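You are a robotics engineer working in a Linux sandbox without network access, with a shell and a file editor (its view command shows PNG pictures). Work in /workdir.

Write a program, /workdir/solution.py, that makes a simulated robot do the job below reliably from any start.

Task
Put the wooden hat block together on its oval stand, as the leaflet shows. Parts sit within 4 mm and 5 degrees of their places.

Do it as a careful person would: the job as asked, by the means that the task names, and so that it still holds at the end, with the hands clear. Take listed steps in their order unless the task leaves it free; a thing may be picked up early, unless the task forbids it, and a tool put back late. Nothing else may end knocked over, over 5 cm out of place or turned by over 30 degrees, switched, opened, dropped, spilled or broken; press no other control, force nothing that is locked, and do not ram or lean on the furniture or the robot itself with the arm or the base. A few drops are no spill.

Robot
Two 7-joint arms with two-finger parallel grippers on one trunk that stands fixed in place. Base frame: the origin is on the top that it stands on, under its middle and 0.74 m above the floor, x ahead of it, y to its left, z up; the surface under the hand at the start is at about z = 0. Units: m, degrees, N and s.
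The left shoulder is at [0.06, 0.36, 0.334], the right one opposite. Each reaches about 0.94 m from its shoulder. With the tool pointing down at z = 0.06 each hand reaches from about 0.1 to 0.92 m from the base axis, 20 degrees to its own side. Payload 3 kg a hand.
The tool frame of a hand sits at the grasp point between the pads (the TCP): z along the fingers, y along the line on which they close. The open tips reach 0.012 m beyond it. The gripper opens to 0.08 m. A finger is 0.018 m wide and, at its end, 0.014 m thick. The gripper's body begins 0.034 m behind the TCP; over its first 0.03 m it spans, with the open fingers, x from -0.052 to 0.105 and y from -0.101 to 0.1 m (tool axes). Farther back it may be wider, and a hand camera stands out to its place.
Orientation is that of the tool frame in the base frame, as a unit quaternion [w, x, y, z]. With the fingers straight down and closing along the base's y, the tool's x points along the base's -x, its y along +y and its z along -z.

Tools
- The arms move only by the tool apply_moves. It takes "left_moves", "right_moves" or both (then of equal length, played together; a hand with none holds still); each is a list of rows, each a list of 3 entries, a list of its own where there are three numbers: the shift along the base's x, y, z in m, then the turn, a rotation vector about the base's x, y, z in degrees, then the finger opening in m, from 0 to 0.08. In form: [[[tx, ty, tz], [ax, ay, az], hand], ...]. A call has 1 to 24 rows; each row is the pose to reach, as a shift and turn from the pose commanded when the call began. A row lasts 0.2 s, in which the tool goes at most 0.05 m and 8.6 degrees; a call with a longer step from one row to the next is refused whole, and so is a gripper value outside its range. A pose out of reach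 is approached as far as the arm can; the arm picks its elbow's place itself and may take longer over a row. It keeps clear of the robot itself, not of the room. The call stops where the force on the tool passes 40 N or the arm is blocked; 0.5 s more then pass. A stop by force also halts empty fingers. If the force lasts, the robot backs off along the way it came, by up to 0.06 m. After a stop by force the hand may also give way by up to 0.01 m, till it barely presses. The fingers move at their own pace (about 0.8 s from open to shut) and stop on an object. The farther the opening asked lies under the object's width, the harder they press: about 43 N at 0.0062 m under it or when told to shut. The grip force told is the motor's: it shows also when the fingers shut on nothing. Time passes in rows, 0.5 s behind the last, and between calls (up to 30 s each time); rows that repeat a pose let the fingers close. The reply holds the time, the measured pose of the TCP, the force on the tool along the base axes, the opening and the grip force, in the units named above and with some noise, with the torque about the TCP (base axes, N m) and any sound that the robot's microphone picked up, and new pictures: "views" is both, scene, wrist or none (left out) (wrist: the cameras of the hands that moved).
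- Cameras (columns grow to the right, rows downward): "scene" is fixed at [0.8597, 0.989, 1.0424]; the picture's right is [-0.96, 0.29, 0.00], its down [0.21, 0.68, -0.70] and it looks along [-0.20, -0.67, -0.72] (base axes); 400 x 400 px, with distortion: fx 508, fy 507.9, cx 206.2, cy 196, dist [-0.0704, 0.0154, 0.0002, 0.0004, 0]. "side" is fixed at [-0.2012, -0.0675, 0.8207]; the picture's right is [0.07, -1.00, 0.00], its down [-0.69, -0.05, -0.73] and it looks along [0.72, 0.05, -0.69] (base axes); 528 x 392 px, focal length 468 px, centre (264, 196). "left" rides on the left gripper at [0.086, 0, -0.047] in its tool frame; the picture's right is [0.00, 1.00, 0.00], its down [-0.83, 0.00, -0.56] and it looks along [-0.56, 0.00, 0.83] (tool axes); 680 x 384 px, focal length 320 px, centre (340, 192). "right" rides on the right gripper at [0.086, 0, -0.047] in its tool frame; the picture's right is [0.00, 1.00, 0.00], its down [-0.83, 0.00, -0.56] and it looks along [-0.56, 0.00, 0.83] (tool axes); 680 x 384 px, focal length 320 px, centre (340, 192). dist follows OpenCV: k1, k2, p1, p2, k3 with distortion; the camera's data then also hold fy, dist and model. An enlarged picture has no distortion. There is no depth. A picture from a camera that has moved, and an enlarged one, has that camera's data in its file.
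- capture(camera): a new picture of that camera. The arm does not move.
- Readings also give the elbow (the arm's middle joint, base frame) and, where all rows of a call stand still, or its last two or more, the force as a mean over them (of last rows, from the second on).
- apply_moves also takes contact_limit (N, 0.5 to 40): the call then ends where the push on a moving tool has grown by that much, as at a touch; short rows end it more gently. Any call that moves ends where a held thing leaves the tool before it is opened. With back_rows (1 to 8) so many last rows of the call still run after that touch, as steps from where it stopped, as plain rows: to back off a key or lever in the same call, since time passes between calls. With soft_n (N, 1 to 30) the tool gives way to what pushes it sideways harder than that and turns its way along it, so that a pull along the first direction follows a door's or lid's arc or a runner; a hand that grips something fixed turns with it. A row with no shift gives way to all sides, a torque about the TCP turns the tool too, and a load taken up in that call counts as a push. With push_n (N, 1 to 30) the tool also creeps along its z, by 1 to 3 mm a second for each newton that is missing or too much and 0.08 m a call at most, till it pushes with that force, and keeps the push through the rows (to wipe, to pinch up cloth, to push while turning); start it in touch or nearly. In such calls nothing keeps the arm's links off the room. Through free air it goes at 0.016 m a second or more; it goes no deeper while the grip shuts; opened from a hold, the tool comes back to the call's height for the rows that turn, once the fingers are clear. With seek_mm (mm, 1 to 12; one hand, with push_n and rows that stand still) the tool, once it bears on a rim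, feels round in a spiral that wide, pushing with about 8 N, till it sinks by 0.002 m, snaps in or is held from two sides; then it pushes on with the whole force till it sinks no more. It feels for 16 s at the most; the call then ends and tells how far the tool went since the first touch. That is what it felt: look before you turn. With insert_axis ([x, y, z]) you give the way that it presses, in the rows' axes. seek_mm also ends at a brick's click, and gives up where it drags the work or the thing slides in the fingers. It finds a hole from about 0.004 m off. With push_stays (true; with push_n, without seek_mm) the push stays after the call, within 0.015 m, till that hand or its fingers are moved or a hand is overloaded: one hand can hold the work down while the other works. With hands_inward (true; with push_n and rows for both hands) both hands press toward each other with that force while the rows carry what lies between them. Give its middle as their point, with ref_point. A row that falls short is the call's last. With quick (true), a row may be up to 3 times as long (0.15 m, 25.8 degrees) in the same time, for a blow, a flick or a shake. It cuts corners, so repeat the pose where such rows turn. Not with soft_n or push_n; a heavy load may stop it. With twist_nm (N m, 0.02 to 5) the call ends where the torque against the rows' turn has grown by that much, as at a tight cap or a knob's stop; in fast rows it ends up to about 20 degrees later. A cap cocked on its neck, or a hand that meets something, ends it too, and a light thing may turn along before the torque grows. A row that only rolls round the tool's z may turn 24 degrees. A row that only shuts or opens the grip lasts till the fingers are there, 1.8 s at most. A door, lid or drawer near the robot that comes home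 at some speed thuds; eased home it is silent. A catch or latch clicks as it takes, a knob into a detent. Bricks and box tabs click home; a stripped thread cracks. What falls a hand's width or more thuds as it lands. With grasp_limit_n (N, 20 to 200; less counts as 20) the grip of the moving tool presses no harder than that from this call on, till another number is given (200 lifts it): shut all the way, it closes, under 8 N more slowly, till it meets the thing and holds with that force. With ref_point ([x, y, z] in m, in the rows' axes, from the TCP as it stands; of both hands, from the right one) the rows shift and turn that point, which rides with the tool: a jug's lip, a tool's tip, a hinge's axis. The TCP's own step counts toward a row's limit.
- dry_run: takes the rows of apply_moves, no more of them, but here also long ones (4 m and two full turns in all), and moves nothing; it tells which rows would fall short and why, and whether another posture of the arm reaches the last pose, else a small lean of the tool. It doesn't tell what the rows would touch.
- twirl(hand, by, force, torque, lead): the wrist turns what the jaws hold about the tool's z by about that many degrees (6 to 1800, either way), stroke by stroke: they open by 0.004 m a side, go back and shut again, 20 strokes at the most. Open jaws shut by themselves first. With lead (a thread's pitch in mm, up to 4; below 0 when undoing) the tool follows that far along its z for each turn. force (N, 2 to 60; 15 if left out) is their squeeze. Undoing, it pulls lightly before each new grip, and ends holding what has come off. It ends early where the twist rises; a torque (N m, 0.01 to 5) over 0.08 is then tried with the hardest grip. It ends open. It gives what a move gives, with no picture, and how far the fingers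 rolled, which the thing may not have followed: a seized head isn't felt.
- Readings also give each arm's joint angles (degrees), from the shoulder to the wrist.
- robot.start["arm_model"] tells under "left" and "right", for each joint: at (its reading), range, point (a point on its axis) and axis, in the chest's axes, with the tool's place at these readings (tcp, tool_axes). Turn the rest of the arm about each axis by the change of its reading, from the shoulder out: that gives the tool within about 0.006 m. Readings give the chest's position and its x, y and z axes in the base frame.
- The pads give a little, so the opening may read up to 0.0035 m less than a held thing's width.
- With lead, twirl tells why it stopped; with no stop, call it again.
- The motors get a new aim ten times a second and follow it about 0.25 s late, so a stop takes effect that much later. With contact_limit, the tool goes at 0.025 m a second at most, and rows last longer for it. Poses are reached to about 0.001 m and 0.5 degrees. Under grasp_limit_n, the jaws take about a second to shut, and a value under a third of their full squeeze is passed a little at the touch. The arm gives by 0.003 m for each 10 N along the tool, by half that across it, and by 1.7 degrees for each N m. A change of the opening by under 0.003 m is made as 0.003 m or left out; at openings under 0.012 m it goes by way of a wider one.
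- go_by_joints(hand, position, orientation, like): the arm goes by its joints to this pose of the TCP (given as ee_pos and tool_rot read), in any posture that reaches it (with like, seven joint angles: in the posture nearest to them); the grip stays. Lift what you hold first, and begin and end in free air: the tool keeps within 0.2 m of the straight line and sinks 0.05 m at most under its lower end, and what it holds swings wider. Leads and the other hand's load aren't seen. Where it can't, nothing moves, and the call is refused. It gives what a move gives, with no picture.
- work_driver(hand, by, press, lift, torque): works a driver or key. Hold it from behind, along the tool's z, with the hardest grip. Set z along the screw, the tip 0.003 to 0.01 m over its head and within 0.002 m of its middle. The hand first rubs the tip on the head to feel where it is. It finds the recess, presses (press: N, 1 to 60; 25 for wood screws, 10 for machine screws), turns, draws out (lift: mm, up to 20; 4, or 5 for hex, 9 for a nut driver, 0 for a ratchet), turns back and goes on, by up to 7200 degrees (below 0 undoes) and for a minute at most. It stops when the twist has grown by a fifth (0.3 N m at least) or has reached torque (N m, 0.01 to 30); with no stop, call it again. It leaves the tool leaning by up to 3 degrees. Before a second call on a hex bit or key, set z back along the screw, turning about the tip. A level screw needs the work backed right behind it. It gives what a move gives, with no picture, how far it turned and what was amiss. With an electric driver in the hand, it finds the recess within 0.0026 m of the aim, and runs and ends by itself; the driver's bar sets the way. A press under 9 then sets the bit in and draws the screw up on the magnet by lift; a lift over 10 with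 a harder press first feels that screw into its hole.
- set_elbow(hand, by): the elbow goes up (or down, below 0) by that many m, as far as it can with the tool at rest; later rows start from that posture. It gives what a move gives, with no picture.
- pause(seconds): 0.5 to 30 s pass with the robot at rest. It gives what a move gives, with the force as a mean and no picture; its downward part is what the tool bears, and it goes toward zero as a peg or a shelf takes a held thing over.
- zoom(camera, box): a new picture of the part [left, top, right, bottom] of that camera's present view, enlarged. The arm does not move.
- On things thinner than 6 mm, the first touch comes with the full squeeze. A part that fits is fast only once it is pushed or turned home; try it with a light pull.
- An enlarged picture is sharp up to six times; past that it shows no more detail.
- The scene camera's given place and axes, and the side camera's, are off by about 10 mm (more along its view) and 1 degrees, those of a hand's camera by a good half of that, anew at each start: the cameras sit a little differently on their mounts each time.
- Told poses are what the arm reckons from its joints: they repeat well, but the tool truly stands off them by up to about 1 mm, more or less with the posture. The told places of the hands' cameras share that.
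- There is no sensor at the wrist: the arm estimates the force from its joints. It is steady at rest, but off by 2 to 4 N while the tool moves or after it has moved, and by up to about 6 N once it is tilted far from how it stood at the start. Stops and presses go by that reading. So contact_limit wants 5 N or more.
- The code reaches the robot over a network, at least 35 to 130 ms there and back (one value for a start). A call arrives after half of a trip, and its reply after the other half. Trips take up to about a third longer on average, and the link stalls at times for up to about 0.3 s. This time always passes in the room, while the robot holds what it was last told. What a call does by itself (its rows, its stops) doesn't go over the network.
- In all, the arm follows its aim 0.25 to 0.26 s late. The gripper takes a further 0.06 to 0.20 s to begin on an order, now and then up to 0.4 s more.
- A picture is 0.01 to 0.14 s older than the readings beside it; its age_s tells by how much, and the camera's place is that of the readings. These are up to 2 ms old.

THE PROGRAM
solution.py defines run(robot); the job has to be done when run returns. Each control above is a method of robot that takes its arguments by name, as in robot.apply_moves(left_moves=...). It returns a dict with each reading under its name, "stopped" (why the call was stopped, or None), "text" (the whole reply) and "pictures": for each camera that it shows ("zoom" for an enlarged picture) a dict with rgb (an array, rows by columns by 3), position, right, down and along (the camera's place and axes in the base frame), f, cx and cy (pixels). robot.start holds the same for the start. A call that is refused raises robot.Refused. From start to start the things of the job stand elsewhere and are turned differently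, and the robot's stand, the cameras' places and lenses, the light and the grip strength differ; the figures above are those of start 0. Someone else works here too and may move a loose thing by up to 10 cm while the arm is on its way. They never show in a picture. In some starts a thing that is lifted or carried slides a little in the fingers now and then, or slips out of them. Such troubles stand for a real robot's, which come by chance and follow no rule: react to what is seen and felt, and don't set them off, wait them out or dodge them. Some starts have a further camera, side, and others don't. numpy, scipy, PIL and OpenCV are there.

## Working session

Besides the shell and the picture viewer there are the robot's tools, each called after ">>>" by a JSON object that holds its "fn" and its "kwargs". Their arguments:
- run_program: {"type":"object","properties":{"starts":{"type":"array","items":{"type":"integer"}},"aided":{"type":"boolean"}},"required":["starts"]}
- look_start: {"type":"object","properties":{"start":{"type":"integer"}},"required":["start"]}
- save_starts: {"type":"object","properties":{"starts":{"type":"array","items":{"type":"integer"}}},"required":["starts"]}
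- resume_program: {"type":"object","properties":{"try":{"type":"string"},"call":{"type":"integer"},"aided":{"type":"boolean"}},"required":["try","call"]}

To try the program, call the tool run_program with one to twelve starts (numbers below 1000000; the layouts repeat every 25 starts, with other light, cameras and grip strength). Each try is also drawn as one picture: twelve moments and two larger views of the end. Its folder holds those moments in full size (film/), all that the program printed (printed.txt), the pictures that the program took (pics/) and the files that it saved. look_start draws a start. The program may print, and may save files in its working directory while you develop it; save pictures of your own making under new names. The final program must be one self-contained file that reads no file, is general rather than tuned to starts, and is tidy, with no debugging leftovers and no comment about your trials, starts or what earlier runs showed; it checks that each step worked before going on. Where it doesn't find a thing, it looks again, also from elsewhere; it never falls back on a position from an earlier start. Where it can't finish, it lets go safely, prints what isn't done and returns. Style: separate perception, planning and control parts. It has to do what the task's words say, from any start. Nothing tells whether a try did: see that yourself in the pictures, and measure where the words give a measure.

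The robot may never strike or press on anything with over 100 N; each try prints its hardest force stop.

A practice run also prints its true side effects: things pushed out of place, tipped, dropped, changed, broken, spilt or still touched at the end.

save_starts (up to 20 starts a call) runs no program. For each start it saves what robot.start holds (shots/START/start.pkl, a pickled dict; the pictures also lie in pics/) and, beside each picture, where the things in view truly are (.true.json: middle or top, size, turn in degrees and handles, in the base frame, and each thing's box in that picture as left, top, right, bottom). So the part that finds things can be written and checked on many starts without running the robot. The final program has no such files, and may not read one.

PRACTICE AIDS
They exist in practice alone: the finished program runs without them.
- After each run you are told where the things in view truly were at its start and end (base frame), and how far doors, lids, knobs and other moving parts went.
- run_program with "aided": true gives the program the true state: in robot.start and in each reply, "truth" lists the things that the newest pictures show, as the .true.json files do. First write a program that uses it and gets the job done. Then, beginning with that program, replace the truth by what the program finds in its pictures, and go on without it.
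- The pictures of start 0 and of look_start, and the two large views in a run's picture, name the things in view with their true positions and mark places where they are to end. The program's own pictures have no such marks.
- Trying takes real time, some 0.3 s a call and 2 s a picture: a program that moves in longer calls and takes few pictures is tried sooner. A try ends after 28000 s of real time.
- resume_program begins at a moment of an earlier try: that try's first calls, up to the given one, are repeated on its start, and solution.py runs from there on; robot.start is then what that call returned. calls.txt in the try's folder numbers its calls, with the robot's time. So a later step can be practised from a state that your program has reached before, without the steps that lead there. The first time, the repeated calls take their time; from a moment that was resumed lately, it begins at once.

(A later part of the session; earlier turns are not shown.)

View /workdir/runs/065_start118/film.png

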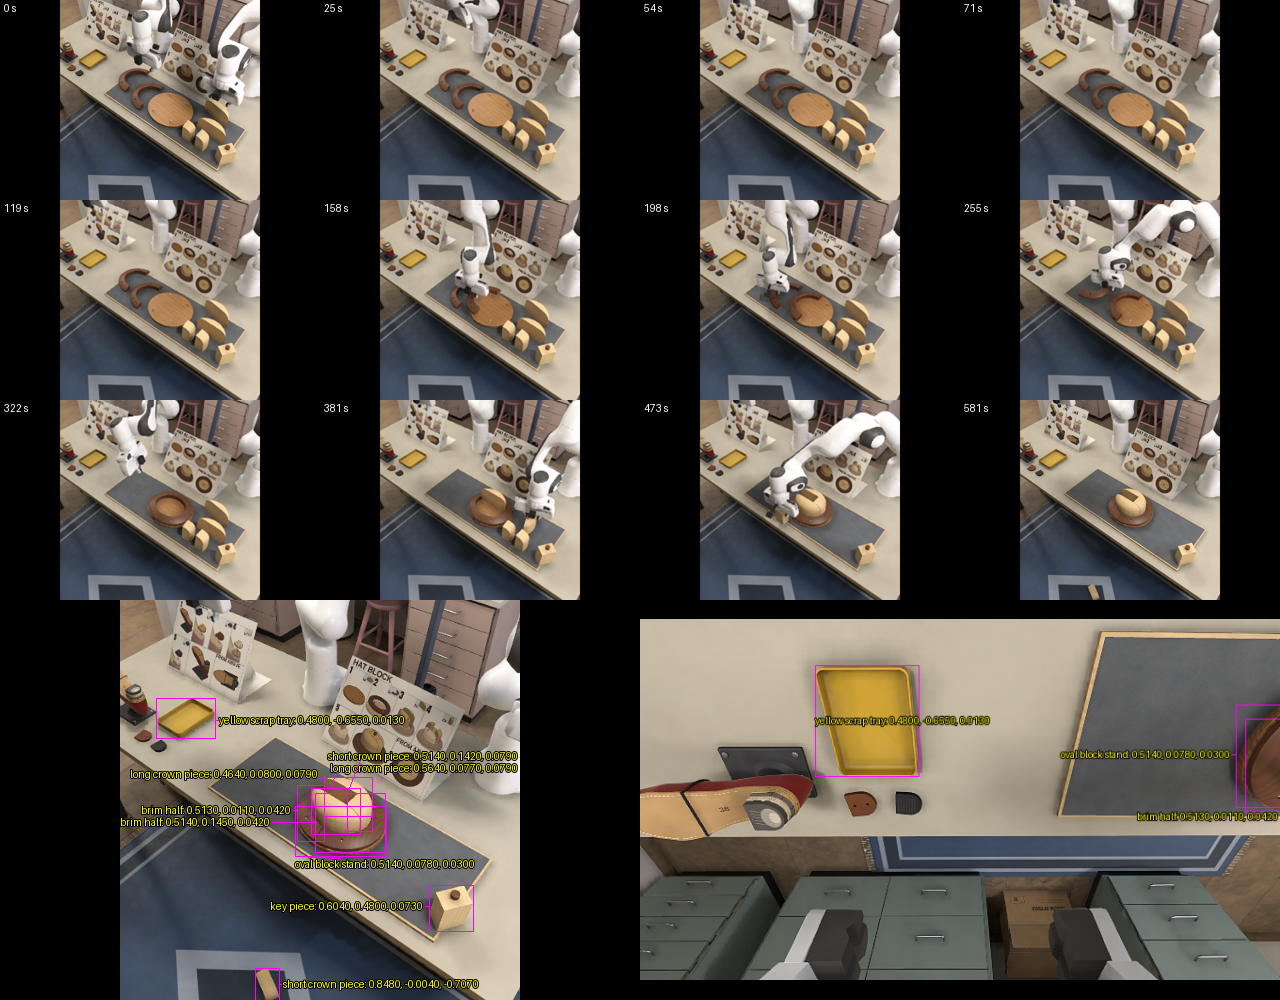

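```bash
cd /workdir; cat src/c_search.py
```

```text
# ======================================================================================
# Perception: searching the table for the things, and keeping track of them
# ======================================================================================

def tints(view):
    """How yellow and how red each pixel is, whatever its brightness."""
    red, green, blue = np.log(view.rgb + 0.02).transpose(2, 0, 1)
    return np.dstack([(red + green) / 2 - blue, red - green])


def table_tint(views):
    """The commonest tint among the brighter pixels."""
    bright = np.vstack([tints(v)[(v.clear > 0) & (v.rgb[..., 1] > np.median(v.rgb[..., 1])) & (v.rgb[..., 0] < 0.97)]
                        for v in views])
    counts, edges = np.histogram(bright[:, 0], 60, (-0.15, 0.45))
    peak = edges[np.convolve(counts, np.ones(3), "same").argmax()] + 0.005
    return np.median(bright[np.abs(bright[:, 0] - peak) < 0.02], 0)


def colour_masks(view, table):
    """What each pixel seems to show. Glare bleaches pale wood to nearly the table's tint, but leaves it greener."""
    yellow, red = (tints(view) - table).transpose(2, 0, 1)
    glare = view.rgb[..., 0] > 0.95 * np.percentile(view.rgb[..., 0] * view.clear, 99.9)
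    wood = ((yellow > 0.09) | (red > 0.12) | glare & (yellow > red + 0.025)) & (yellow < 0.72)
    dark = wood & (red > 0.7 * yellow)
    felt = (yellow < -0.07) & (yellow > -0.25)
    board = cv2.morphologyEx(np.uint8(wood | felt), cv2.MORPH_CLOSE, np.ones((5, 5))) > 0
    return {"pale": wood & ~dark, "dark": dark, "wood": wood, "board": board, "table": ~wood & (yellow > -0.06),
            "unsure": wood | glare}


class Volume:
    """The space over the table, in cells, and the colours that the pictures show along the lines through them."""

    CELL = 0.006
    LOW = np.array([-0.1, -0.9, 0.002])
    COUNTS = (185, 300, 34)

    def __init__(self, views):
        self.views = views
        tables = {mount: table_tint([v for v in views if v.mount is mount]) for mount in {v.mount for v in views}}
        self.masks = [colour_masks(view, tables[view.mount]) for view in views]

    def seen_through(self, view, image):
        """For each cell, the value of the image's pixel that looks through it."""
        camera = inverse(view.pose)
        lens = np.c_[np.eye(3)[:, :2] * view.f, [*view.centre, 1]]
        layers, flags = [], cv2.INTER_NEAREST | cv2.WARP_INVERSE_MAP
        for level in range(self.COUNTS[2]):
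            origin = apply(camera, self.LOW + level * self.CELL * Z)
            warp = lens @ np.c_[self.CELL * camera[:3, [1, 0]], origin]
            layers.append(cv2.warpPerspective(image, warp, self.COUNTS[1::-1], flags=flags))
        return np.array(layers)

    def evidence(self, colour, known=()):
        """From -1 to 1: how well the pictures agree that a cell has the colour and isn't a known thing."""
        votes, seen = np.zeros((2, self.COUNTS[2], *self.COUNTS[:2]), np.int16)
        for view, masks in zip(self.views, self.masks):
            vote = np.int16(np.where(masks[colour], 1, np.where(masks["unsure"], 0, -4)) * view.clear)
            for thing in known:
                for solid in thing.shape.solids:
                    outline = cv2.convexHull(np.int32(view.project(apply(thing.pose, solid.corners)).round()))
                    cv2.fillConvexPoly(vote, outline, 0)
            vote = self.seen_through(view, vote)
            votes += vote
            seen += vote != 0
        return np.clip(votes / np.float32(seen + 1), -1, 1).transpose(1, 2, 0).copy()

    @cached_property
    def table_top(self):
        """Which columns of cells stand on the table."""
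        bare = cv2.morphologyEx(np.uint8(self.evidence("table")[..., 0] > 0.3), cv2.MORPH_OPEN, np.ones((5, 5)))
        patches = [c for c in cv2.findContours(bare, cv2.RETR_EXTERNAL, cv2.CHAIN_APPROX_SIMPLE)[0]
                   if cv2.contourArea(c) * self.CELL ** 2 > 0.01]
        if not patches:
            return np.ones(bare.shape, bool)
        return cv2.fillConvexPoly(0 * bare, cv2.convexHull(np.vstack(patches)), 1) > 0

    def table(self):
        """The space over and under the table."""
        outline = np.argwhere(self.table_top) * self.CELL + self.LOW[:2]
        return Solid(np.vstack([np.c_[outline, np.full(len(outline), z)] for z in (-1, 1)]))

    def index(self, points):
        return np.round(points / self.CELL).astype(int) @ [self.COUNTS[1] * self.COUNTS[2], self.COUNTS[2], 1]


class Pattern:
    """Points that have a thing's colour and points round it that haven't, and the ways it can rest.

    Colour alone can't tell a pose from its twins, which are turned about the vertical by so many degrees.
    """

    def __init__(self, shape, colour, downs=(-Z,), twins=(0,), yaws=range(0, 360, 10), points=None):
        self.shape, self.colour, self.twins, self.yaws = shape, colour, twins, yaws
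        self.inside, self.outside = (p[::len(p) // 120 + 1] for p in points or self._filling(shape))
        self.anchor = self.inside[np.linalg.norm(self.inside - self.inside.mean(0), axis=1).argmin()]
        rests = [turn(np.cross(down, -Z) if abs(down[2]) < 1 else X, angle_between(down, -Z)) for down in downs]
        self.rests = [shifted(rest, -apply(rest, shape.corners)[:, 2].min() * Z) for rest in rests]

    @staticmethod
    def _filling(shape):
        points = np.random.default_rng(0).uniform(shape.low - 0.02, shape.high + 0.02, (6000, 3))
        depth = shape.distance(points)
        return points[depth < -0.003], points[(depth > 0.006) & (depth < 0.016) & (points[:, 2] > 0)]

    def _matches(self, volume, evidence, rest):
        """Scores and poses of the best few places for the thing in one way of resting."""
        level = int(round((apply(rest, self.anchor)[2] - volume.LOW[2]) / volume.CELL))
        spots = np.argwhere((evidence[..., level] > 0.25) & volume.table_top)
        spots = spots[::len(spots) // 2500 + 1]
        spots = np.c_[spots, np.full(len(spots), level)] * volume.CELL
        poses = [turn(Z, yaw) @ rest for yaw in self.yaws]

        def mean(T, points):
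            offsets = volume.index((points - self.anchor) @ T[:3, :3].T)
            return evidence.take(volume.index(spots)[:, None] + offsets, mode="clip").mean(1)

        scores = np.array([mean(T, self.inside) - 0.6 * mean(T, self.outside) for T in poses])
        for _ in range(4 if len(spots) else 0):
            yaw, spot = np.unravel_index(scores.argmax(), scores.shape)
            shift = (spots[spot] + volume.LOW - apply(poses[yaw], self.anchor)) * [1, 1, 0]
            yield scores[yaw, spot], shifted(poses[yaw], shift)
            scores[:, np.linalg.norm(spots - spots[spot], axis=1) < 0.04] = -2

    def proposals(self, volume, evidence, floors, thorough):
        """Poses worth fitting: the best few, or the best of each way of resting at each likely place."""
        matches = [(score, i, T) for i, rest in enumerate(self.rests) for floor in floors
                   for score, T in self._matches(volume, evidence, shifted(rest, floor * Z)) if score > 0.2]
        places, chosen = [], {}
        for _, rest, T in sorted(matches, key=lambda match: -match[0]):
            middle = apply(T, self.inside.mean(0))
            near = [i for i, place in enumerate(places) if np.linalg.norm((middle - place)[:2]) < 0.04]
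            places += [] if near else [middle]
            chosen.setdefault((near[0] if near else len(places) - 1, rest), (T, middle))
        kept = [match for (place, _), match in chosen.items() if place < 5] if thorough else list(chosen.values())[:5]
        twins = range(0, 360, 45) if thorough and len(self.twins) > 2 else self.twins
        return [spun(T, middle, yaw) for T, middle in kept for yaw in twins]


def frame_points(a, b):
    """Points along an oblong at about the height of the board."""
    corners = closed(oblong(a, b, 0.009))
    return np.linspace(corners[:-1], corners[1:], 16).reshape(-1, 3)


PATTERNS = {pattern.shape: pattern for pattern in (
    Pattern(BOARD, "board", yaws=range(0, 180, 2), points=(frame_points(0.392, 0.137), frame_points(0.428, 0.173))),
    Pattern(LEAFLET, "wood", yaws=range(0, 360, 3),
            points=(np.vstack(printed_ovals(0.3) + printed_ovals(0.7)), np.vstack(printed_ovals(1.25)))),
    Pattern(STAND, "pale", yaws=range(0, 180, 10)),
    Pattern(BRIM, "dark", (-Z, Z)),
    Pattern(LONG, "pale", (-Z, Y, -Y), twins=(0, 180)),
    Pattern(SHORT, "pale", (-Z, Y, -Y, X, -X), twins=(0, 90, 180, 270)),
    Pattern(KEY, "pale", (-Z, X, Y), twins=(0, 90, 180, 270)))}


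@dataclass
class Effort:
    """One round of the search: the heights that things may rest on, and how widely their edges are sought."""
    floors: list
    thorough: bool
    reaches: tuple


class Scene:
    """Where the things are believed to be, how the cameras sit on the hands, and how sure all that is."""

    ANYHOW = spread(0.01, 8)
    FLAT = spread(0.01, 0.03, rise=0.0003, spin=8)
    RELEASED = spread(0.003, 3)
    SEATED = spread(0.001, 0.03, rise=0.0003, spin=1)
    SLIDING = spread(0.0003, 0, rise=0, spin=0.15)
    ROCKING = spread(0.0004, 0.3)
    VIEW_ERROR = spread(0.0004, 0.06)
    FLOORS = np.array([0.0, BOARD_TOP, BOARD_TOP + STAND_TOP])
    # Dark things, whose edges often don't show.
    FAINT = (BOARD, STAND, BRIM)
    CONVINCING = 0.68
    LIKELY = 0.42
    COARSE = (24, 24, 17, 12, 8, 5, 3)
    FINE = (8, 5, 3, 2)
    # How far a held part may have swung and sunk between the pads.
    SLIDES = [*itertools.product((0, -12, 12, -25, 25), (0.002, 0.012)), (0, 0.024), (0, 0.036)]
    EFFORTS = (Effort([0.005], False, COARSE), Effort([0.005], True, COARSE),
               Effort([0.005], True, (48, 48, 34) + COARSE), Effort([0.026, 0.045], True, (34,) + COARSE))

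    def __init__(self):
        self.mounts = {hand: Estimate(pose=np.eye(4)) for hand in HANDS}
        self.board, self.leaflet, self.stand = Estimate(BOARD), Estimate(LEAFLET), Estimate(STAND)
        self.parts = [Estimate(shape) for shape in LEAFLET_ORDER]
        self.things = [self.board, self.leaflet, self.stand] + self.parts
        self.slots = {e: 6 * i + np.arange(6) for i, e in enumerate(list(self.mounts.values()) + self.things)}
        self.doubt = block_diag(*[spread(0.006, 0.7)] * len(self.slots))
        self.last_seen, self.table = {}, None

    def found(self):
        return [thing for thing in self.things if thing.pose is not None]

    def missing(self):
        return [thing for thing in self.things if thing.pose is None]

    def assume(self, thing, T, doubt, flat=False):
        """Forgets what was known of a thing's pose, and takes it to be T."""
        thing.pose, thing.flat = T, flat
        self.doubt[self.slots[thing]] = self.doubt[:, self.slots[thing]] = 0
        self.loosen(thing, doubt)

    def adopt(self, thing, guess):
        self.assume(thing, guess.pose, self.FLAT if guess.flat else self.ANYHOW, guess.flat)

    def loosen(self, thing, doubt):
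        self.doubt[np.ix_(self.slots[thing], self.slots[thing])] += doubt

    def lose(self, thing):
        if thing.pose is not None:
            thing.pose, self.last_seen[thing] = None, thing.pose

    def was_on_side(self, side):
        """Whether a missing thing was last seen, or might have got to, on that side of the robot."""
        return any(thing not in self.last_seen or self.last_seen[thing][:3, 3] @ side > -0.1
                   for thing in self.missing())

    @staticmethod
    def in_hand(T, grasp, freedom=1):
        """The doubt about a held part's pose: it can slide and swing between the pads, and do little else."""
        axes = (T @ grasp)[:3, :3]
        rates = block_diag(axes, axes)
        rates[:3, 3:] = np.cross(axes.T, -T[:3, :3] @ grasp[:3, 3]).T
        loose = freedom * np.r_[0.0025, 0.0005, 0.0025, np.radians([0.8, 3, 0.8])]
        return rates @ np.diag(loose ** 2) @ rates.T

    def correct(self, views, reaches, learn=True):
        """Fits the mounts and all found things to the views."""
        things = self.found()
        estimates = list(self.mounts.values()) + things
        where = np.concatenate([self.slots[e] for e in estimates])
        information = np.linalg.inv(block_diag(self.doubt[np.ix_(where, where)], *[self.VIEW_ERROR] * len(views)))
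        known = adjust(estimates + [view.error for view in views], information, views, things, things, reaches)
        if learn:
            self.doubt[np.ix_(where, where)] = np.linalg.inv(known)[:len(where), :len(where)]

    # Keeping track

    def track(self, views, hold=None, only_held=False):
        """Follows the things in new views. One that isn't where it was is fitted anew, or else goes missing."""
        for thing in self.found():
            self.loosen(thing, self.SLIDING if thing.flat else self.ROCKING)
        self.correct(views, (5, 3, 1.5), learn=False)
        for thing in [hold.part] if only_held else self.found():
            count, share = support(views, thing, self.found())
            if hold and hold.part is thing:
                if share < (0.5 if thing.shape in self.FAINT and len(views) == 1 else 0.85):
                    self._refit_held(views, hold, share)
            elif count > (100 if thing.shape in self.FAINT else 40) and (share < 0.7 or not thing.flat):
                self._refit(views, thing, share)
        self.correct(views, (2, 1.2))
        if hold:
            count, share = support(views, hold.part, self.found())
            hold.is_astray = share < 0.3 if count > 40 else hold.is_astray

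    def _refit(self, views, thing, share):
        last, thing.pose = thing.pose, None
        guesses = [guess for reaches in (self.COARSE, self.FINE)
                   for guess in self._guesses(views, thing.shape, last, reaches)]
        best = max(guesses, key=lambda guess: self._merit(views, guess))
        merit = self._merit(views, best)
        settles = best.flat and not thing.flat and gap_between(last, best.pose)[0] < 0.004
        thing.pose = last
        if merit > max(0.62, share + (-0.05 if settles else 0.12)):
            self.adopt(thing, best)
        elif share < (0.25 if thing.shape in self.FAINT else 0.36):
            self.lose(thing)

    def _refit_held(self, views, hold, share):
        part, last, tool = hold.part, hold.part.pose, hold.part.pose @ hold.grasp
        starts = [last] + [shifted(spun(tool @ inverse(hold.planned.pose), tool[:3, 3], swing, tool[:3, 1]), -sunk * Z)
                           for swing, sunk in self.SLIDES]
        part.pose = None
        guesses = [self._fitted(views, Estimate(part.shape, T), self.in_hand(T, hold.grasp, freedom), reaches)
                   for T in starts for freedom, reaches in ((5, self.COARSE), (2, self.FINE))]
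        best = max(guesses, key=lambda guess: self._merit(views, guess))
        better = self._merit(views, best) > max(0.55, share + 0.04)
        part.pose = last
        if better:
            self.assume(part, best.pose, self.in_hand(best.pose, hold.grasp))

    # Searching

    def search(self, views, hints=()):
        """Finds the missing things: the board first, since it shows how the cameras sit. Hints are tried first."""
        self._search_near(views, self.FINE, hints)
        if self.board.pose is None:
            guesses = self._candidates(Volume(views), [PATTERNS[BOARD]], self.EFFORTS[0])
            if not guesses:
                return
            self.adopt(self.board, max(guesses, key=lambda guess: self._merit(views, guess)))
            self.correct(views, self.COARSE, learn=False)
        volume = Volume(views) if self.missing() else None
        self.table = self.table or volume.table()
        for effort in self.EFFORTS:
            for shapes in ((STAND, BRIM), (LEAFLET,), (LONG,), (KEY, SHORT)):
                patterns = [PATTERNS[shape] for shape in shapes if shape in [thing.shape for thing in self.missing()]]
                needed = self.CONVINCING - 0.08 * (LEAFLET in shapes)
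                self._accept_best(views, self._candidates(volume, patterns, effort), needed)
        self._search_near(views, self.COARSE)
        self.correct(views, (5, 2))

    def _search_near(self, views, reaches, hints=()):
        """Seeks the missing things by their edges alone, round where they were last seen and round the hints."""
        hints = [Estimate(thing.shape, T) for thing, T in self.last_seen.items() if thing.pose is None] + list(hints)
        guesses = [guess for hint in hints for guess in self._guesses(views, hint.shape, hint.pose, reaches)]
        self._accept_best(views, guesses, self.CONVINCING)

    def search_block(self, views, load):
        """Seeks the stand as one thing with the parts that hide it, given their poses on it; tells if it was found."""
        members = {self.stand: np.eye(4), **load}
        block = Group([(thing.shape, T) for thing, T in members.items()])
        beliefs = {thing: thing.pose for thing in members if thing.pose is not None}
        for thing in beliefs:
            self.lose(thing)
        guesses = self._guesses(views, block, self.last_seen[self.stand], self.COARSE)
        if max(self._merit(views, guess) for guess in guesses) < self.CONVINCING:
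            pattern = Pattern(block, "wood", twins=range(0, 360, 30))
            guesses += self._candidates(Volume(views), [pattern], self.EFFORTS[0])
        best = max(guesses, key=lambda guess: self._merit(views, guess))
        if self._merit(views, best) < self.LIKELY:
            for thing, T in beliefs.items():
                thing.pose = T
            return False
        for thing, T in members.items():
            self.assume(thing, best.pose @ T, self.SEATED, flat=True)
        return True

    def _candidates(self, volume, patterns, effort):
        known = [thing for thing in self.found() if thing is not self.board]
        guesses = []
        for pattern in patterns:
            floors = [0.0] if pattern.shape in (BOARD, LEAFLET) else effort.floors
            for T in pattern.proposals(volume, volume.evidence(pattern.colour, known), floors, effort.thorough):
                guesses += self._guesses(volume.views, pattern.shape, T, effort.reaches)
        return guesses

    def _fitted(self, views, guess, doubt, reaches):
        adjust([guess], np.linalg.inv(doubt), views, [guess], self.found(), reaches)
        return guess

    def _guesses(self, views, shape, T, reaches):
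        """The shape, drawn from T to the pictures' edges; if about upright or lying, also level on a floor near it."""
        def flat_on(floor, start):
            return Estimate(shape, pose([*start[:2, 3], floor]) @ turn(Z, heading(start[:3, 0])), flat=True)

        if shape in (BOARD, LEAFLET):
            return [self._fitted(views, flat_on(0.0, T), self.FLAT, reaches)]
        free = self._fitted(views, Estimate(shape, T), self.ANYHOW, reaches)
        tilt, offsets = angle_between(free.pose[:3, 2], Z), np.abs(free.pose[2, 3] - self.FLOORS)
        if abs(tilt - 90) < 8:
            return [free, self._fitted(views, Estimate(shape, self._levelled(shape, free.pose)), self.FLAT, self.FINE)]
        flats = [self._fitted(views, flat_on(floor, free.pose), self.FLAT, self.FINE)
                 for floor in self.FLOORS[offsets < 0.007] if tilt < 8]
        return flats if tilt < 2 and offsets.min() < 0.0028 else [free] + flats

    def _levelled(self, shape, T):
        """The pose nearest to T in which the shape rests on a floor with one of its axes upright."""
        up = max([*T[:3, :3].T, *-T[:3, :3].T], key=lambda axis: axis[2])
        T = spun(T, apply(T, shape.middle), angle_between(up, Z), np.cross(up, Z))
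        return shifted(T, min(self.FLOORS - apply(T, shape.corners)[:, 2].min(), key=abs) * Z)

    def _merit(self, views, guess):
        """The share of a guess's edges that the pictures show; nothing where it runs into another thing."""
        points = apply(guess.pose, np.vstack([guess.shape.skin, guess.shape.core]))
        depths = [thing.shape.distance(apply(inverse(thing.pose), points)).min() for thing in self.found()]
        if min(depths + [points[:, 2].min()]) < -0.005:
            return 0.0
        count, share = support(views, guess, self.found())
        return (share + 0.04 * guess.flat) * count / (count + 10)

    def _accept_best(self, views, guesses, needed):
        """Accepts guesses one by one, the best first, each judged among the things accepted before."""
        while True:
            wanted = {thing.shape: thing for thing in self.missing()}
            merits = {guess: self._merit(views, guess) for guess in guesses if guess.shape in wanted}
            if max(merits.values(), default=0) < needed:
                return
            best = max(merits, key=merits.get)
            guesses = [guess for guess, merit in merits.items() if merit > 0.4 and guess is not best]
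            self.adopt(wanted[best.shape], best)
            self.correct(views, (12, 8, 5), learn=False)
```

```bash
cd /workdir; cat src/d_grasps.py; sed -n 1,295p src/b_models.py | grep -n -iE "board|table|mast" 
```

```text
# ======================================================================================
# Planning: how the parts can be held, and where they are to go
# ======================================================================================

@dataclass(eq=False)
class Grasp:
    """The tool's pose in a part's frame, the part's width there, and how much less good than the best it is."""
    pose: np.ndarray
    width: float
    cost: float

    @property
    def entering(self):
        return min(self.width + 0.014, FULL_OPENING)

    @property
    def leaving(self):
        return min(self.width + 0.009, FULL_OPENING)

    @cached_property
    def points(self):
        return Gripper.points(self.entering)


def grasps_on(shape, point, closing, width, leans, give, cost=0.0, up=Z):
    """Grasps from above that lean about the closing axis, each as deep as it can go; up to give over the point."""
    upright = pose(point, np.c_[np.cross(closing, -up), closing, -up])
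    fingers, body = np.vstack(Gripper.fingers(FULL_OPENING)), np.vstack(Gripper.BODY)
    for lean, flip in itertools.product(leans, (0, 180)):
        for rise in np.arange(0, give + 1e-4, 0.001):
            T = shifted(upright @ turn(Y, lean) @ turn(Z, flip), rise * up)
            if shape.distance(apply(T, body)).min() > 0.0045 and ((apply(T, fingers) - point) @ up).min() > -0.0121:
                yield Grasp(T, width, cost + abs(lean) / 30)
                break


def lying_grasps(shape):
    """Grasps round the middle of a piece that lies on any of its four sides."""
    for up in (X, -X, Y, -Y):
        closing = np.cross(up, Z)
        width = np.ptp(shape.corners @ closing)
        yield from grasps_on(shape, (0, 0, 0.045), closing, width, (0, -20, 20), 0.025, cost=3.0, up=up)


def brim_grasps():
    a, b = np.mean([BRIM_INSIDE, BRIM_OUTSIDE], 0)
    for angle in np.radians(np.arange(-60, 61, 10)):
        across = unit([np.cos(angle) / a, np.sin(angle) / b, 0])
        point = arc(a, b, 0.0145, [angle])[0] - SEATS[BRIM.name]
        yield from grasps_on(BRIM, point, across, 0.042, (0, -15, 15), 0.003, cost=angle ** 2)


def long_grasps():
    yield from grasps_on(LONG, (0, 0, 0.074), Y, 0.05, (0, -9, 9, -18, 18), 0.008)


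def short_grasps():
    yield from grasps_on(SHORT, (0, 0, 0.074), X, 0.054, (0, -9, 9), 0.007)
    yield from grasps_on(SHORT, (0, 0, 0.074), Y, 0.05, (0, -15, 15), 0.012, cost=0.5)
    for side in (-1, 1):
        yield from grasps_on(SHORT, (0, -0.011 * side, 0.07), X, 0.054, (30 * side, 45 * side, 55 * side), 0.012)
        yield from grasps_on(SHORT, (0.006 * side, 0, 0.07), Y, 0.05, (30 * side, 45 * side, 55 * side), 0.015)
        yield from grasps_on(SHORT, (0, -0.005 * side, 0.068), X, 0.054, (70 * side, 83 * side), 0.005)
        yield from grasps_on(SHORT, (0.008 * side, 0, 0.07), Y, 0.05, (70 * side, 83 * side), 0.005)


def key_grasps():
    for yaw in range(0, 180, 30):
        yield from grasps_on(KEY, (0, 0, 0.1185), turn(Z, yaw)[:3, 0], 2 * KNOB_RADIUS, (0, -15, 15), 0.003)
    for side in (-1, 1):
        yield from grasps_on(KEY, (0, -0.012 * side, 0.075), X, 0.072, (35 * side, 45 * side, 55 * side), 0.02)
        yield from grasps_on(KEY, (0.018 * side, 0, 0.075), Y, 0.05, (35 * side, 45 * side, 55 * side), 0.02)
        yield from grasps_on(KEY, (0, -0.007 * side, 0.072), X, 0.072, (70 * side, 83 * side), 0.005)
        yield from grasps_on(KEY, (0.018 * side, 0, 0.072), Y, 0.05, (70 * side, 83 * side), 0.005)


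GRASPS = {BRIM: list(brim_grasps()), LONG: list(long_grasps()),
          SHORT: [*short_grasps(), *lying_grasps(SHORT)], KEY: [*key_grasps(), *lying_grasps(KEY)]}


@dataclass
class Hold:
    """A part in a hand, with the tool's pose in the part's frame as last seen; astray if it no longer sits so."""
    hand: str
    part: Estimate
    grasp: np.ndarray
    planned: Grasp
    tries: int = 0
    is_astray: bool = False

    def slide_since(self, grasp):
        """How far the part has slid or swung between the pads; a degree counts as a millimetre."""
        distance, angle = gap_between(grasp, self.grasp)
        return max(distance, angle / 1000)


@dataclass(eq=False)
class Goal:
    """A place for a part: a seat in the stand's frame, or else a spot on the board in the base frame."""
    shape: Shape
    pose: np.ndarray
    on_stand: bool = True


class Assembly:
    """The hat block's progress, and the way into each seat."""

    # The steps of a part into its seat, in its own frame. Crown pieces go down with room and are then pushed outward.
    WAYS = {BRIM: [(0.003, 0, 0.039), (0.003, 0, 0.0255), (0.0003, 0, 0.0245), (0, 0, 0.002), (0, 0, 0)],
            LONG: [(0, -0.009, 0.04), (0, -0.009, 0.0025), (0, 0.001, 0.002), (0, 0.001, 0)],
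            SHORT: [(-0.008, 0, 0.111), (-0.008, 0, 0.0025), (0.001, 0, 0.002), (0.001, 0, 0)],
            KEY: [(0, 0, 0.111), (0, 0, 0.002), (0, 0, 0)]}
    WAY_DOWN = [(0, 0, 0.015), (0, 0, 0)]
    GUIDES = {BRIM: (), LONG: (BRIM,), SHORT: (LONG,), KEY: (LONG, SHORT)}

    def __init__(self, scene):
        self.scene = scene
        self.seats = {shape: [Goal(shape, turn(Z, yaw) @ pose(SEATS[shape.name] + STAND_TOP * Z)) for yaw in (0, 180)]
                      for shape in self.WAYS}
        self.confirmed = {}

    def misfit(self, part, seat):
        middle = pose(part.shape.middle)
        return gap_between(part.pose @ middle, self.scene.stand.pose @ seat.pose @ middle)

    def seat_of(self, part):
        """The seat that a part is in. A confirmed one has to be clearly out, since looks from afar are less sharp."""
        if part.pose is not None and self.scene.stand.pose is not None:
            leeway = 1.7 if part in self.confirmed else 1
            for seat in self.seats[part.shape]:
                distance, angle = self.misfit(part, seat)
                if distance < 0.0035 * leeway and angle < 4 * leeway:
                    return seat
        return None

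    def confirm(self):
        """Notes the parts that have just been seen in their seats, with their poses on the stand."""
        self.confirmed = {part: seat.pose for part in self.scene.parts if (seat := self.seat_of(part))}

    def is_upset(self):
        return not all(map(self.seat_of, self.confirmed))

    def loose(self):
        return [part for part in self.scene.parts if not self.seat_of(part)]

    def movable(self):
        """The found parts that may be taken: the loose ones, and any that are in their seats ahead of their turn."""
        loose = self.loose()
        return [part for i, part in enumerate(self.scene.parts) if part.pose is not None
                and (part in loose or any(earlier in loose for earlier in self.scene.parts[:i]
                                          if earlier.shape is not part.shape))]

    def due(self):
        """The parts that the leaflet's present step still lacks."""
        loose = self.loose()
        return [part for part in loose if part.shape is loose[0].shape]

    def free_seats(self, shape):
        taken = [self.seat_of(part) for part in self.scene.parts]
        return [seat for seat in self.seats[shape] if seat not in taken]

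    def vacancies(self):
        """The seats in which a missing part could be."""
        if self.scene.stand.pose is None:
            return []
        return [Estimate(shape, self.scene.stand.pose @ seat.pose)
                for shape in self.seats for seat in self.free_seats(shape)
                if any(part.shape is shape and part.pose is None for part in self.scene.parts)]

    def frame(self, shape):
        """The stand's pose, as it is shown by the seated parts that this shape has to fit between."""
        stand = self.scene.stand.pose
        twists = [twist_between(stand, part.pose @ inverse(seat.pose)) for part in self.scene.parts
                  if part.shape in self.GUIDES[shape] and (seat := self.seat_of(part))]
        return nudged(stand, np.mean(twists or [np.zeros(6)], 0) * [1, 1, 0, 0, 0, 1])

    def way(self, goal):
        """The part's poses from just over the goal down into it."""
        if goal.on_stand:
            return np.array([self.frame(goal.shape) @ goal.pose @ pose(step) for step in self.WAYS[goal.shape]])
        return np.array([shifted(goal.pose, step) for step in self.WAY_DOWN])
90:BOARD_TOP = 0.011
149:def board_shape():
150:    felt = closed(oblong(0.4044, 0.1494, BOARD_TOP))
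151:    return Shape("board", [[oblong(0.41, 0.155, z) for z in (0, BOARD_TOP)]], [(felt, Z)], marks_only=True)
170:BOARD, STAND, LEAFLET = board_shape(), stand_shape(), leaflet_shape()
177:MAST = Solid(box_corners((-0.1, -0.06, 0), (0.03, 0.06, 0.9)))
```

```bash
cd /workdir/dev; cat rec.py log.py fuzz.py build.py; cat t60.py t61.py t62.py t63.py | head -150; grep -l "table" t*.py
```

```text
import pickle as _pk, time as _tm
class Rec:
    def __init__(s,robot):
        s._r=robot; s.start=robot.start; s.Refused=robot.Refused; s.log=[]
    def __getattr__(s,name):
        def f(**kw):
            t=_tm.time()
            try: r=getattr(s._r,name)(**kw)
            except s.Refused as e:
                s.log.append((name,kw,dict(refused=str(e)))); raise
            s.log.append((name,kw,dict(r,wall=_tm.time()-t))); return r
        return f
    def save(s): _pk.dump(dict(start=dict(s.start),log=s.log,notes=s.__dict__.get('notes')),open('rec.pkl','wb'))
import traceback as _tb
_L=open('log.txt','w')
def _log(*a): print(*a,file=_L,flush=True)
def _wrap(cls,name,after):
    f=getattr(cls,name)
    def g(self,*a,**k):
        t=_tm.time(); r=f(self,*a,**k); after(self,r,_tm.time()-t,*a,**k); return r
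    setattr(cls,name,g)
def _n(th): return th.shape.name[:2]
def _call(self,r,t,control,**k):
    for l in r['text'].split('\n'):
        if 'leant' in l or 'out of reach' in l: print('NOTE',len(self.robot.log),l[:120])
    if control=='apply_moves':
        h='left' if 'left_moves' in k else 'right'; row=k[h+'_moves'][-1]
        _log(f"#{len(self.robot.log)} t{r['time_s']:.0f} {h[0]} {len(k[h+'_moves'])}r d{np.round(np.array(row[0])*1e3,1).tolist()} a{np.round(row[1],1).tolist()} o{row[2]*1e3:.0f} cl{k.get('contact_limit')} -> {np.round(np.array(r[h+'_ee_pos'])*1e3,1).tolist()} F{r[h+'_wrist_force']} w{r[h+'_width']*1e3:.1f} {('STOP '+r['stopped'][:70]) if r['stopped'] else ''} {r.get('sound') or ''}")
    elif control=='go_by_joints': _log(f"#{len(self.robot.log)} swing {k['hand'][0]} {np.round(k['position'],2).tolist()}")
_wrap(Body,'call',_call)
_tr=Scene.track
def _track(self,views,held=None,only=False):
    t=_tm.time(); before={th:th.pose for th in self.found()}; _tr(self,views,held,only); o=f'  track {len(views)}v {_tm.time()-t:.1f}s '
    for th,T in before.items():
        if th.pose is None: o+=f'{_n(th)} LOST|'; continue
        c,s=support(views,th,self.found()); d,a=gap_between(T,th.pose)
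        if c>15: o+=f"{'*' if held and held.part is th else ''}{_n(th)} {c} {s*100:.0f}% {d*1e3:.1f} {a:.1f}|"
    _log(o); _JOB[0].body.robot.notes.append((len(_JOB[0].body.robot.log),len(views),[th.pose for th in self.things],[m.pose for m in self.mounts.values()],[v.error.pose for v in views]))
Scene.track=_track
_wrap(Scene,'search',lambda s,r,t,v,h:_log(f'search {len(v)}v {t:.0f}s missing',[_n(x) for x in s.missing()]))
def _nt(s,r,t):
    _log(f'PLAN {t:.1f}s',r and f"{r.hand} {_n(r.part)} at {r.part.pose[:3,3].round(3).tolist()} grasp {r.grasp.pose[:3,3].round(3).tolist()} lean {angle_between(r.grasp.pose[:3,2],-Z):.0f} seat {r.goal.on_stand} {s.assembly.way(r.goal)[-1][:3,3].round(3).tolist()} q {r.posture.round().tolist()}")
_wrap(Planner,'next_transfer',_nt)
_wrap(Job,'withdraw',lambda s,r,t:_log('WITHDRAWN'))
def _dl(s,r,t):
    o='SEATED '
    for p in s.scene.parts:
        if (seat:=s.assembly.seat_of(p)):
            tw=twist_between(np.eye(4),inverse(s.scene.stand.pose@seat.pose)@p.pose); o+=f'{_n(p)} {tw[0]*1e3:.1f} {tw[1]*1e3:.1f} {np.degrees(tw[5]):.1f}|'
    _log(o)
_wrap(Job,'deliver',_dl); _wrap(Job,'inspect',_dl)
_JOB=[]
_wrap(Job,'__init__',lambda s,r,t,robot:_JOB.append(s))
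_run=run; _print=print
def print(*a,**k):
    _print(*a,**k)
    if 'file' not in k: _log('PRINT',*a)
def run(robot):
    robot=Rec(robot); robot.notes=[]; t=_tm.time()
    try: _run(robot)
    except Exception: print(_tb.format_exc()[-900:])
    _log(f'wall {_tm.time()-t:.0f}s calls {len(robot.log)}'); robot.save()
def _ns(s,r,t):
    _log(f'STROKE {t:.0f}s',s.start[:3,3].round(3).tolist(),round(heading(s.start[:3,0])),'FD' if s.resting is Righter.FLAT_DOWN else 'CD',r and f"{r.hand} {'TIP' if len(r.arc) else len(r.tools)} {r.tools[0,:3,3].round(3).tolist()} z{r.tools[0,:3,2].round(1).tolist()} => {apply(r.result,.048*Z).round(3).tolist()} {round(heading(-r.result[:3,2]))}")
_wrap(Righter,'next_stroke',_ns)
_wrap(Nudger,'next_stroke',_ns)

import os as _os
_rng=np.random.default_rng(int.from_bytes(_os.urandom(4),'little'))
_t2=Scene.track
def _ft(self,views,hold=None,only=False):
    _t2(self,views,hold,only)
    if not only and _rng.random()<0.06:
        c=[t for t in self.found() if not (hold and hold.part is t)]
        if c and len(views)<4:
            for t in _rng.choice(c,min(len(c),_rng.integers(1,4)),replace=False): _log('FUZZ lose',_n(t)); self.lose(t)
    if hold and _rng.random()<0.02: _log('FUZZ astray'); hold.is_astray=True
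Scene.track=_ft
_s2=Scene.search; _skipped=[False]
def _fs(self,views,hints=()):
    _skipped[0]=not _skipped[0] and len(views)<=8 and _rng.random()<0.15
    if _skipped[0]: _log('FUZZ no search')
    else: _s2(self,views,hints)
Scene.search=_fs
_c2=Body.call
def _fc(self,control,**k):
    if _rng.random()<0.012: _log('FUZZ refused',control); raise Refusal(control+' FUZZ refused')
    return _c2(self,control,**k)
Body.call=_fc
import sys,glob
parts=sorted(glob.glob('/workdir/src/*.py'))
txt=''.join(open(p).read() for p in parts)
open('/workdir/dev/lib.py','w').write(txt)
if len(sys.argv)>1:
    for extra in sys.argv[1:]:
        if extra!='final': txt+='\n\n'+open('/workdir/dev/'+extra).read()
    open('/workdir/solution.py','w').write(txt)
import json,sys,pickle
from lib import *
from PIL import Image
R='/workdir/runs/057_start118/pics/'
sc=Scene()
def V(n):
    j=json.load(open(R+n+'.json')); j['rgb']=np.array(Image.open(R+n+'.png').convert('RGB'))
    hand='right' if 'right' in n else 'left'
    return View(j,sc.mounts[hand],[])
def show():
    for t in sc.things:
        if t.pose is not None: print('  ',t.shape.name,np.round(apply(t.pose,t.shape.middle),3),round(heading(t.pose[:3,0])),round(angle_between(t.pose[:3,2],Z)))
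views=[V(n) for n in '005_left 007_left 010_left 012_left 016_right 018_right 021_right 023_right'.split()]
sc.search(views); show()
stand=sc.stand.pose
shorts=[p for p in sc.parts if p.shape is SHORT]
for p in sc.parts:
    if p.shape in (BRIM,LONG): sc.lose(p)
for k,(p) in enumerate([p for p in sc.parts if p.shape is BRIM]): sc.assume(p,stand@turn(Z,180*k)@pose([0,0,STAND_TOP]),sc.SEATED,True)
for k,(p) in enumerate([p for p in sc.parts if p.shape is LONG]): sc.assume(p,stand@turn(Z,180*k)@pose([0,0,STAND_TOP]),sc.SEATED,True)
views=[V(n) for n in '305_left 307_left 309_left 311_left'.split()]
sc.track(views); sc.search(views); print('after drop'); show()
def draw(ns,out):
    ims=[]
    for n in ns:
        v=V(n); im=np.ascontiguousarray(np.array(Image.open(R+n+'.png').convert('RGB')))
        for t in sc.found():
            pts,_=edge_points(v,t,[])
            for x,y in v.project(apply(t.pose,pts)): cv2.circle(im,(int(x),int(y)),1,(0,255,0) if t.shape is SHORT else (255,0,0),-1)
        ims.append(im)
    Image.fromarray(np.vstack([np.hstack(ims[i:i+2]) for i in range(0,len(ims),2)])).save(out)
draw('307_left 309_left 315_left 317_left 321_left 323_left'.split(),'m118b.png')
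exec(open('t60.py').read().split("draw('307")[0])
for p in sc.parts:
    if p.shape in (BRIM,LONG) and p.pose is not None: sc.lose(p)
A=Assembly(sc)
for sh in (BRIM,LONG):
    for p,seat in zip([p for p in sc.parts if p.shape is sh],A.seats[sh]): sc.assume(p,stand@seat.pose,sc.SEATED,True)
def VH(n,w):
    j=json.load(open(R+n+'.json')); j['rgb']=np.array(Image.open(R+n+'.png').convert('RGB'))
    v=View(j,sc.mounts['left'],[]); tool=v.told@inverse(CAMERA_ON_TOOL)
    return View(j,sc.mounts['left'],[apply(tool,c) for c in Gripper.fingers(w)]),tool
sc.track([V('315_left')]); sc.track([V('317_left')]); show()
part=max([p for p in sc.parts if p.shape is SHORT],key=lambda p:p.pose[0,3])
v,tool=VH('321_left',0.045)
g=inverse(part.pose)@shifted(tool,-0.012*Z)
pl=min(GRASPS[SHORT],key=lambda q:gap_between(q.pose,g)[0]+gap_between(q.pose,g)[1]/500); print(gap_between(pl.pose,g),pl.width,np.round(pl.pose,3))
hold=Hold('left',part,pl.pose,pl)
def track(v,tool,only):
    T=tool@inverse(hold.grasp); sc.assume(part,T,Scene.in_hand(T,hold.grasp)); print('before',support([v],part,sc.found()))
    sc.track([v],hold,only); hold.grasp=inverse(part.pose)@tool; print('after',support([v],part,sc.found()),'slide',hold.slide_since(pl.pose))
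track(v,tool,False)
v,tool=VH('323_left',0.038); track(v,tool,True)
draw('321_left 323_left'.split(),'m118b.png')
keep=part.pose; part.pose=None; best=[]
for swing in range(-45,46,7):
  for sunk in (0,0.01,0.02):
    T=shifted(spun(tool@inverse(pl.pose),tool[:3,3],swing,tool[:3,1]),-sunk*Z)
    e=sc._fitted([v],Estimate(SHORT,T),sc.ANYHOW,sc.COARSE); best.append((sc._merit([v],e),support([v],e,sc.found()),swing,sunk,e))
best.sort(key=lambda b:-b[1][1])
for b in best[:5]:
    t=twist_between(inverse(pl.pose),inverse(tool)@b[4].pose); print(b[:4],np.round(t[:3],4),np.round(np.degrees(t[3:]),1), 'low',apply(b[4].pose,SHORT.corners)[:,2].min())
import glob,re,collections
H=collections.defaultdict(list)
for f in sorted(glob.glob('../runs/05[1456]*/log.txt')+glob.glob('../runs/04[89]*/log.txt')+glob.glob('../runs/050*/log.txt')):
    L=open(f).read().split('\n'); prev=None
    for i,l in enumerate(L):
        m=re.search(r'track (\d+)v.*\*(\w+) (\d+) (\d+)% ([\d.]+) ([\d.]+)',l)
        if m:
            H[m[2],m[1]].append(int(m[4]))
            if int(m[4])<45 and (m[2]!='br' or int(m[4])<20):
                ws=[re.search(r' w([\d.]+)',x)[1] for x in L[max(i-14,0):i] if ' w' in x and re.search(r' w([\d.]+)',x)]
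                print(f.split('/')[2],L[i-1].split()[0],m.groups(),'prev',prev,'w',ws[-4:],'| next:',[x[:60] for x in L[i+1:i+4] if x.startswith('PRINT')])
            prev=m[4]
import numpy as np
for k,v in sorted(H.items()): print(k,len(v),np.percentile(v,[0,1,5,25,50]))
src=open('t61.py').read().split("v,tool=VH('323_left'")[0]
exec(src)
import pickle,glob
L=lambda T:None if T is None else np.round(T,6).tolist()
arm=open('hook3.py').read().split("setdefault('arm_model',")[1].split(")\n")[0]
# the leaflet as first found
lf=Scene(); lf.search([View(dict(json.load(open(R+n+'.json')),rgb=np.array(Image.open(R+n+'.png').convert('RGB'))),lf.mounts['right' if 'right' in n else 'left'],[]) for n in '005_left 007_left 010_left 012_left 016_right 018_right 021_right 023_right'.split()])
sc.leaflet.pose=lf.leaflet.pose
open('hook4.py','w').write(f'''
_init2=Job.__init__
def _seed(self,robot):
    robot.start=dict(robot.start); robot.start.setdefault('arm_model',{arm})
    robot.start['pictures']={{h:robot._r.capture(camera=h)['pictures'][h] for h in HANDS}}
    _init2(self,robot)
    for t,T in zip(self.scene.things,{[L(t.pose) for t in sc.things]}):
        if T is not None:
            T=np.array(T); T[:3,:3]=Rotation.from_matrix(T[:3,:3]).as_matrix()
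            flat=T[2,2]>.9995; self.scene.assume(t,T,Scene.SEATED if flat else Scene.RELEASED,flat)
    for m,T in zip(self.scene.mounts.values(),{[L(m.pose) for m in sc.mounts.values()]}):
        T=np.array(T); T[:3,:3]=Rotation.from_matrix(T[:3,:3]).as_matrix(); self.scene.assume(m,T,spread(.001,.1))
    self.assembly.confirm(); self.scene.table=Solid(np.array({L(sc.table.corners)}))
    part=self.scene.parts[{sc.parts.index(part)}]; pl=GRASPS[SHORT][{GRASPS[SHORT].index(pl)}]
    self.hold=Hold('left',part,pl.pose,pl); part.flat=False; self.goal=self.planner.seats(part)[0]; self.body.openings['left']=0.0
    try: self.look([self.view('left')],only_held=True)
    except Setback as s: print('Setback:',s); self.withdraw()
Job.__init__=_seed
''')
v,tool=VH('323_left',0.038); track(v,tool,True); print(hold.is_astray)
t11.py
t14.py
t15.py
t16.py
t2.py
t34.py
t35.py
t36.py
t38.py
t39.py
t41.py
t42.py
t44.py
t45.py
t46.py
t47.py
t49.py
t5.py
t63.py
t9.py
tmp_e.py
```

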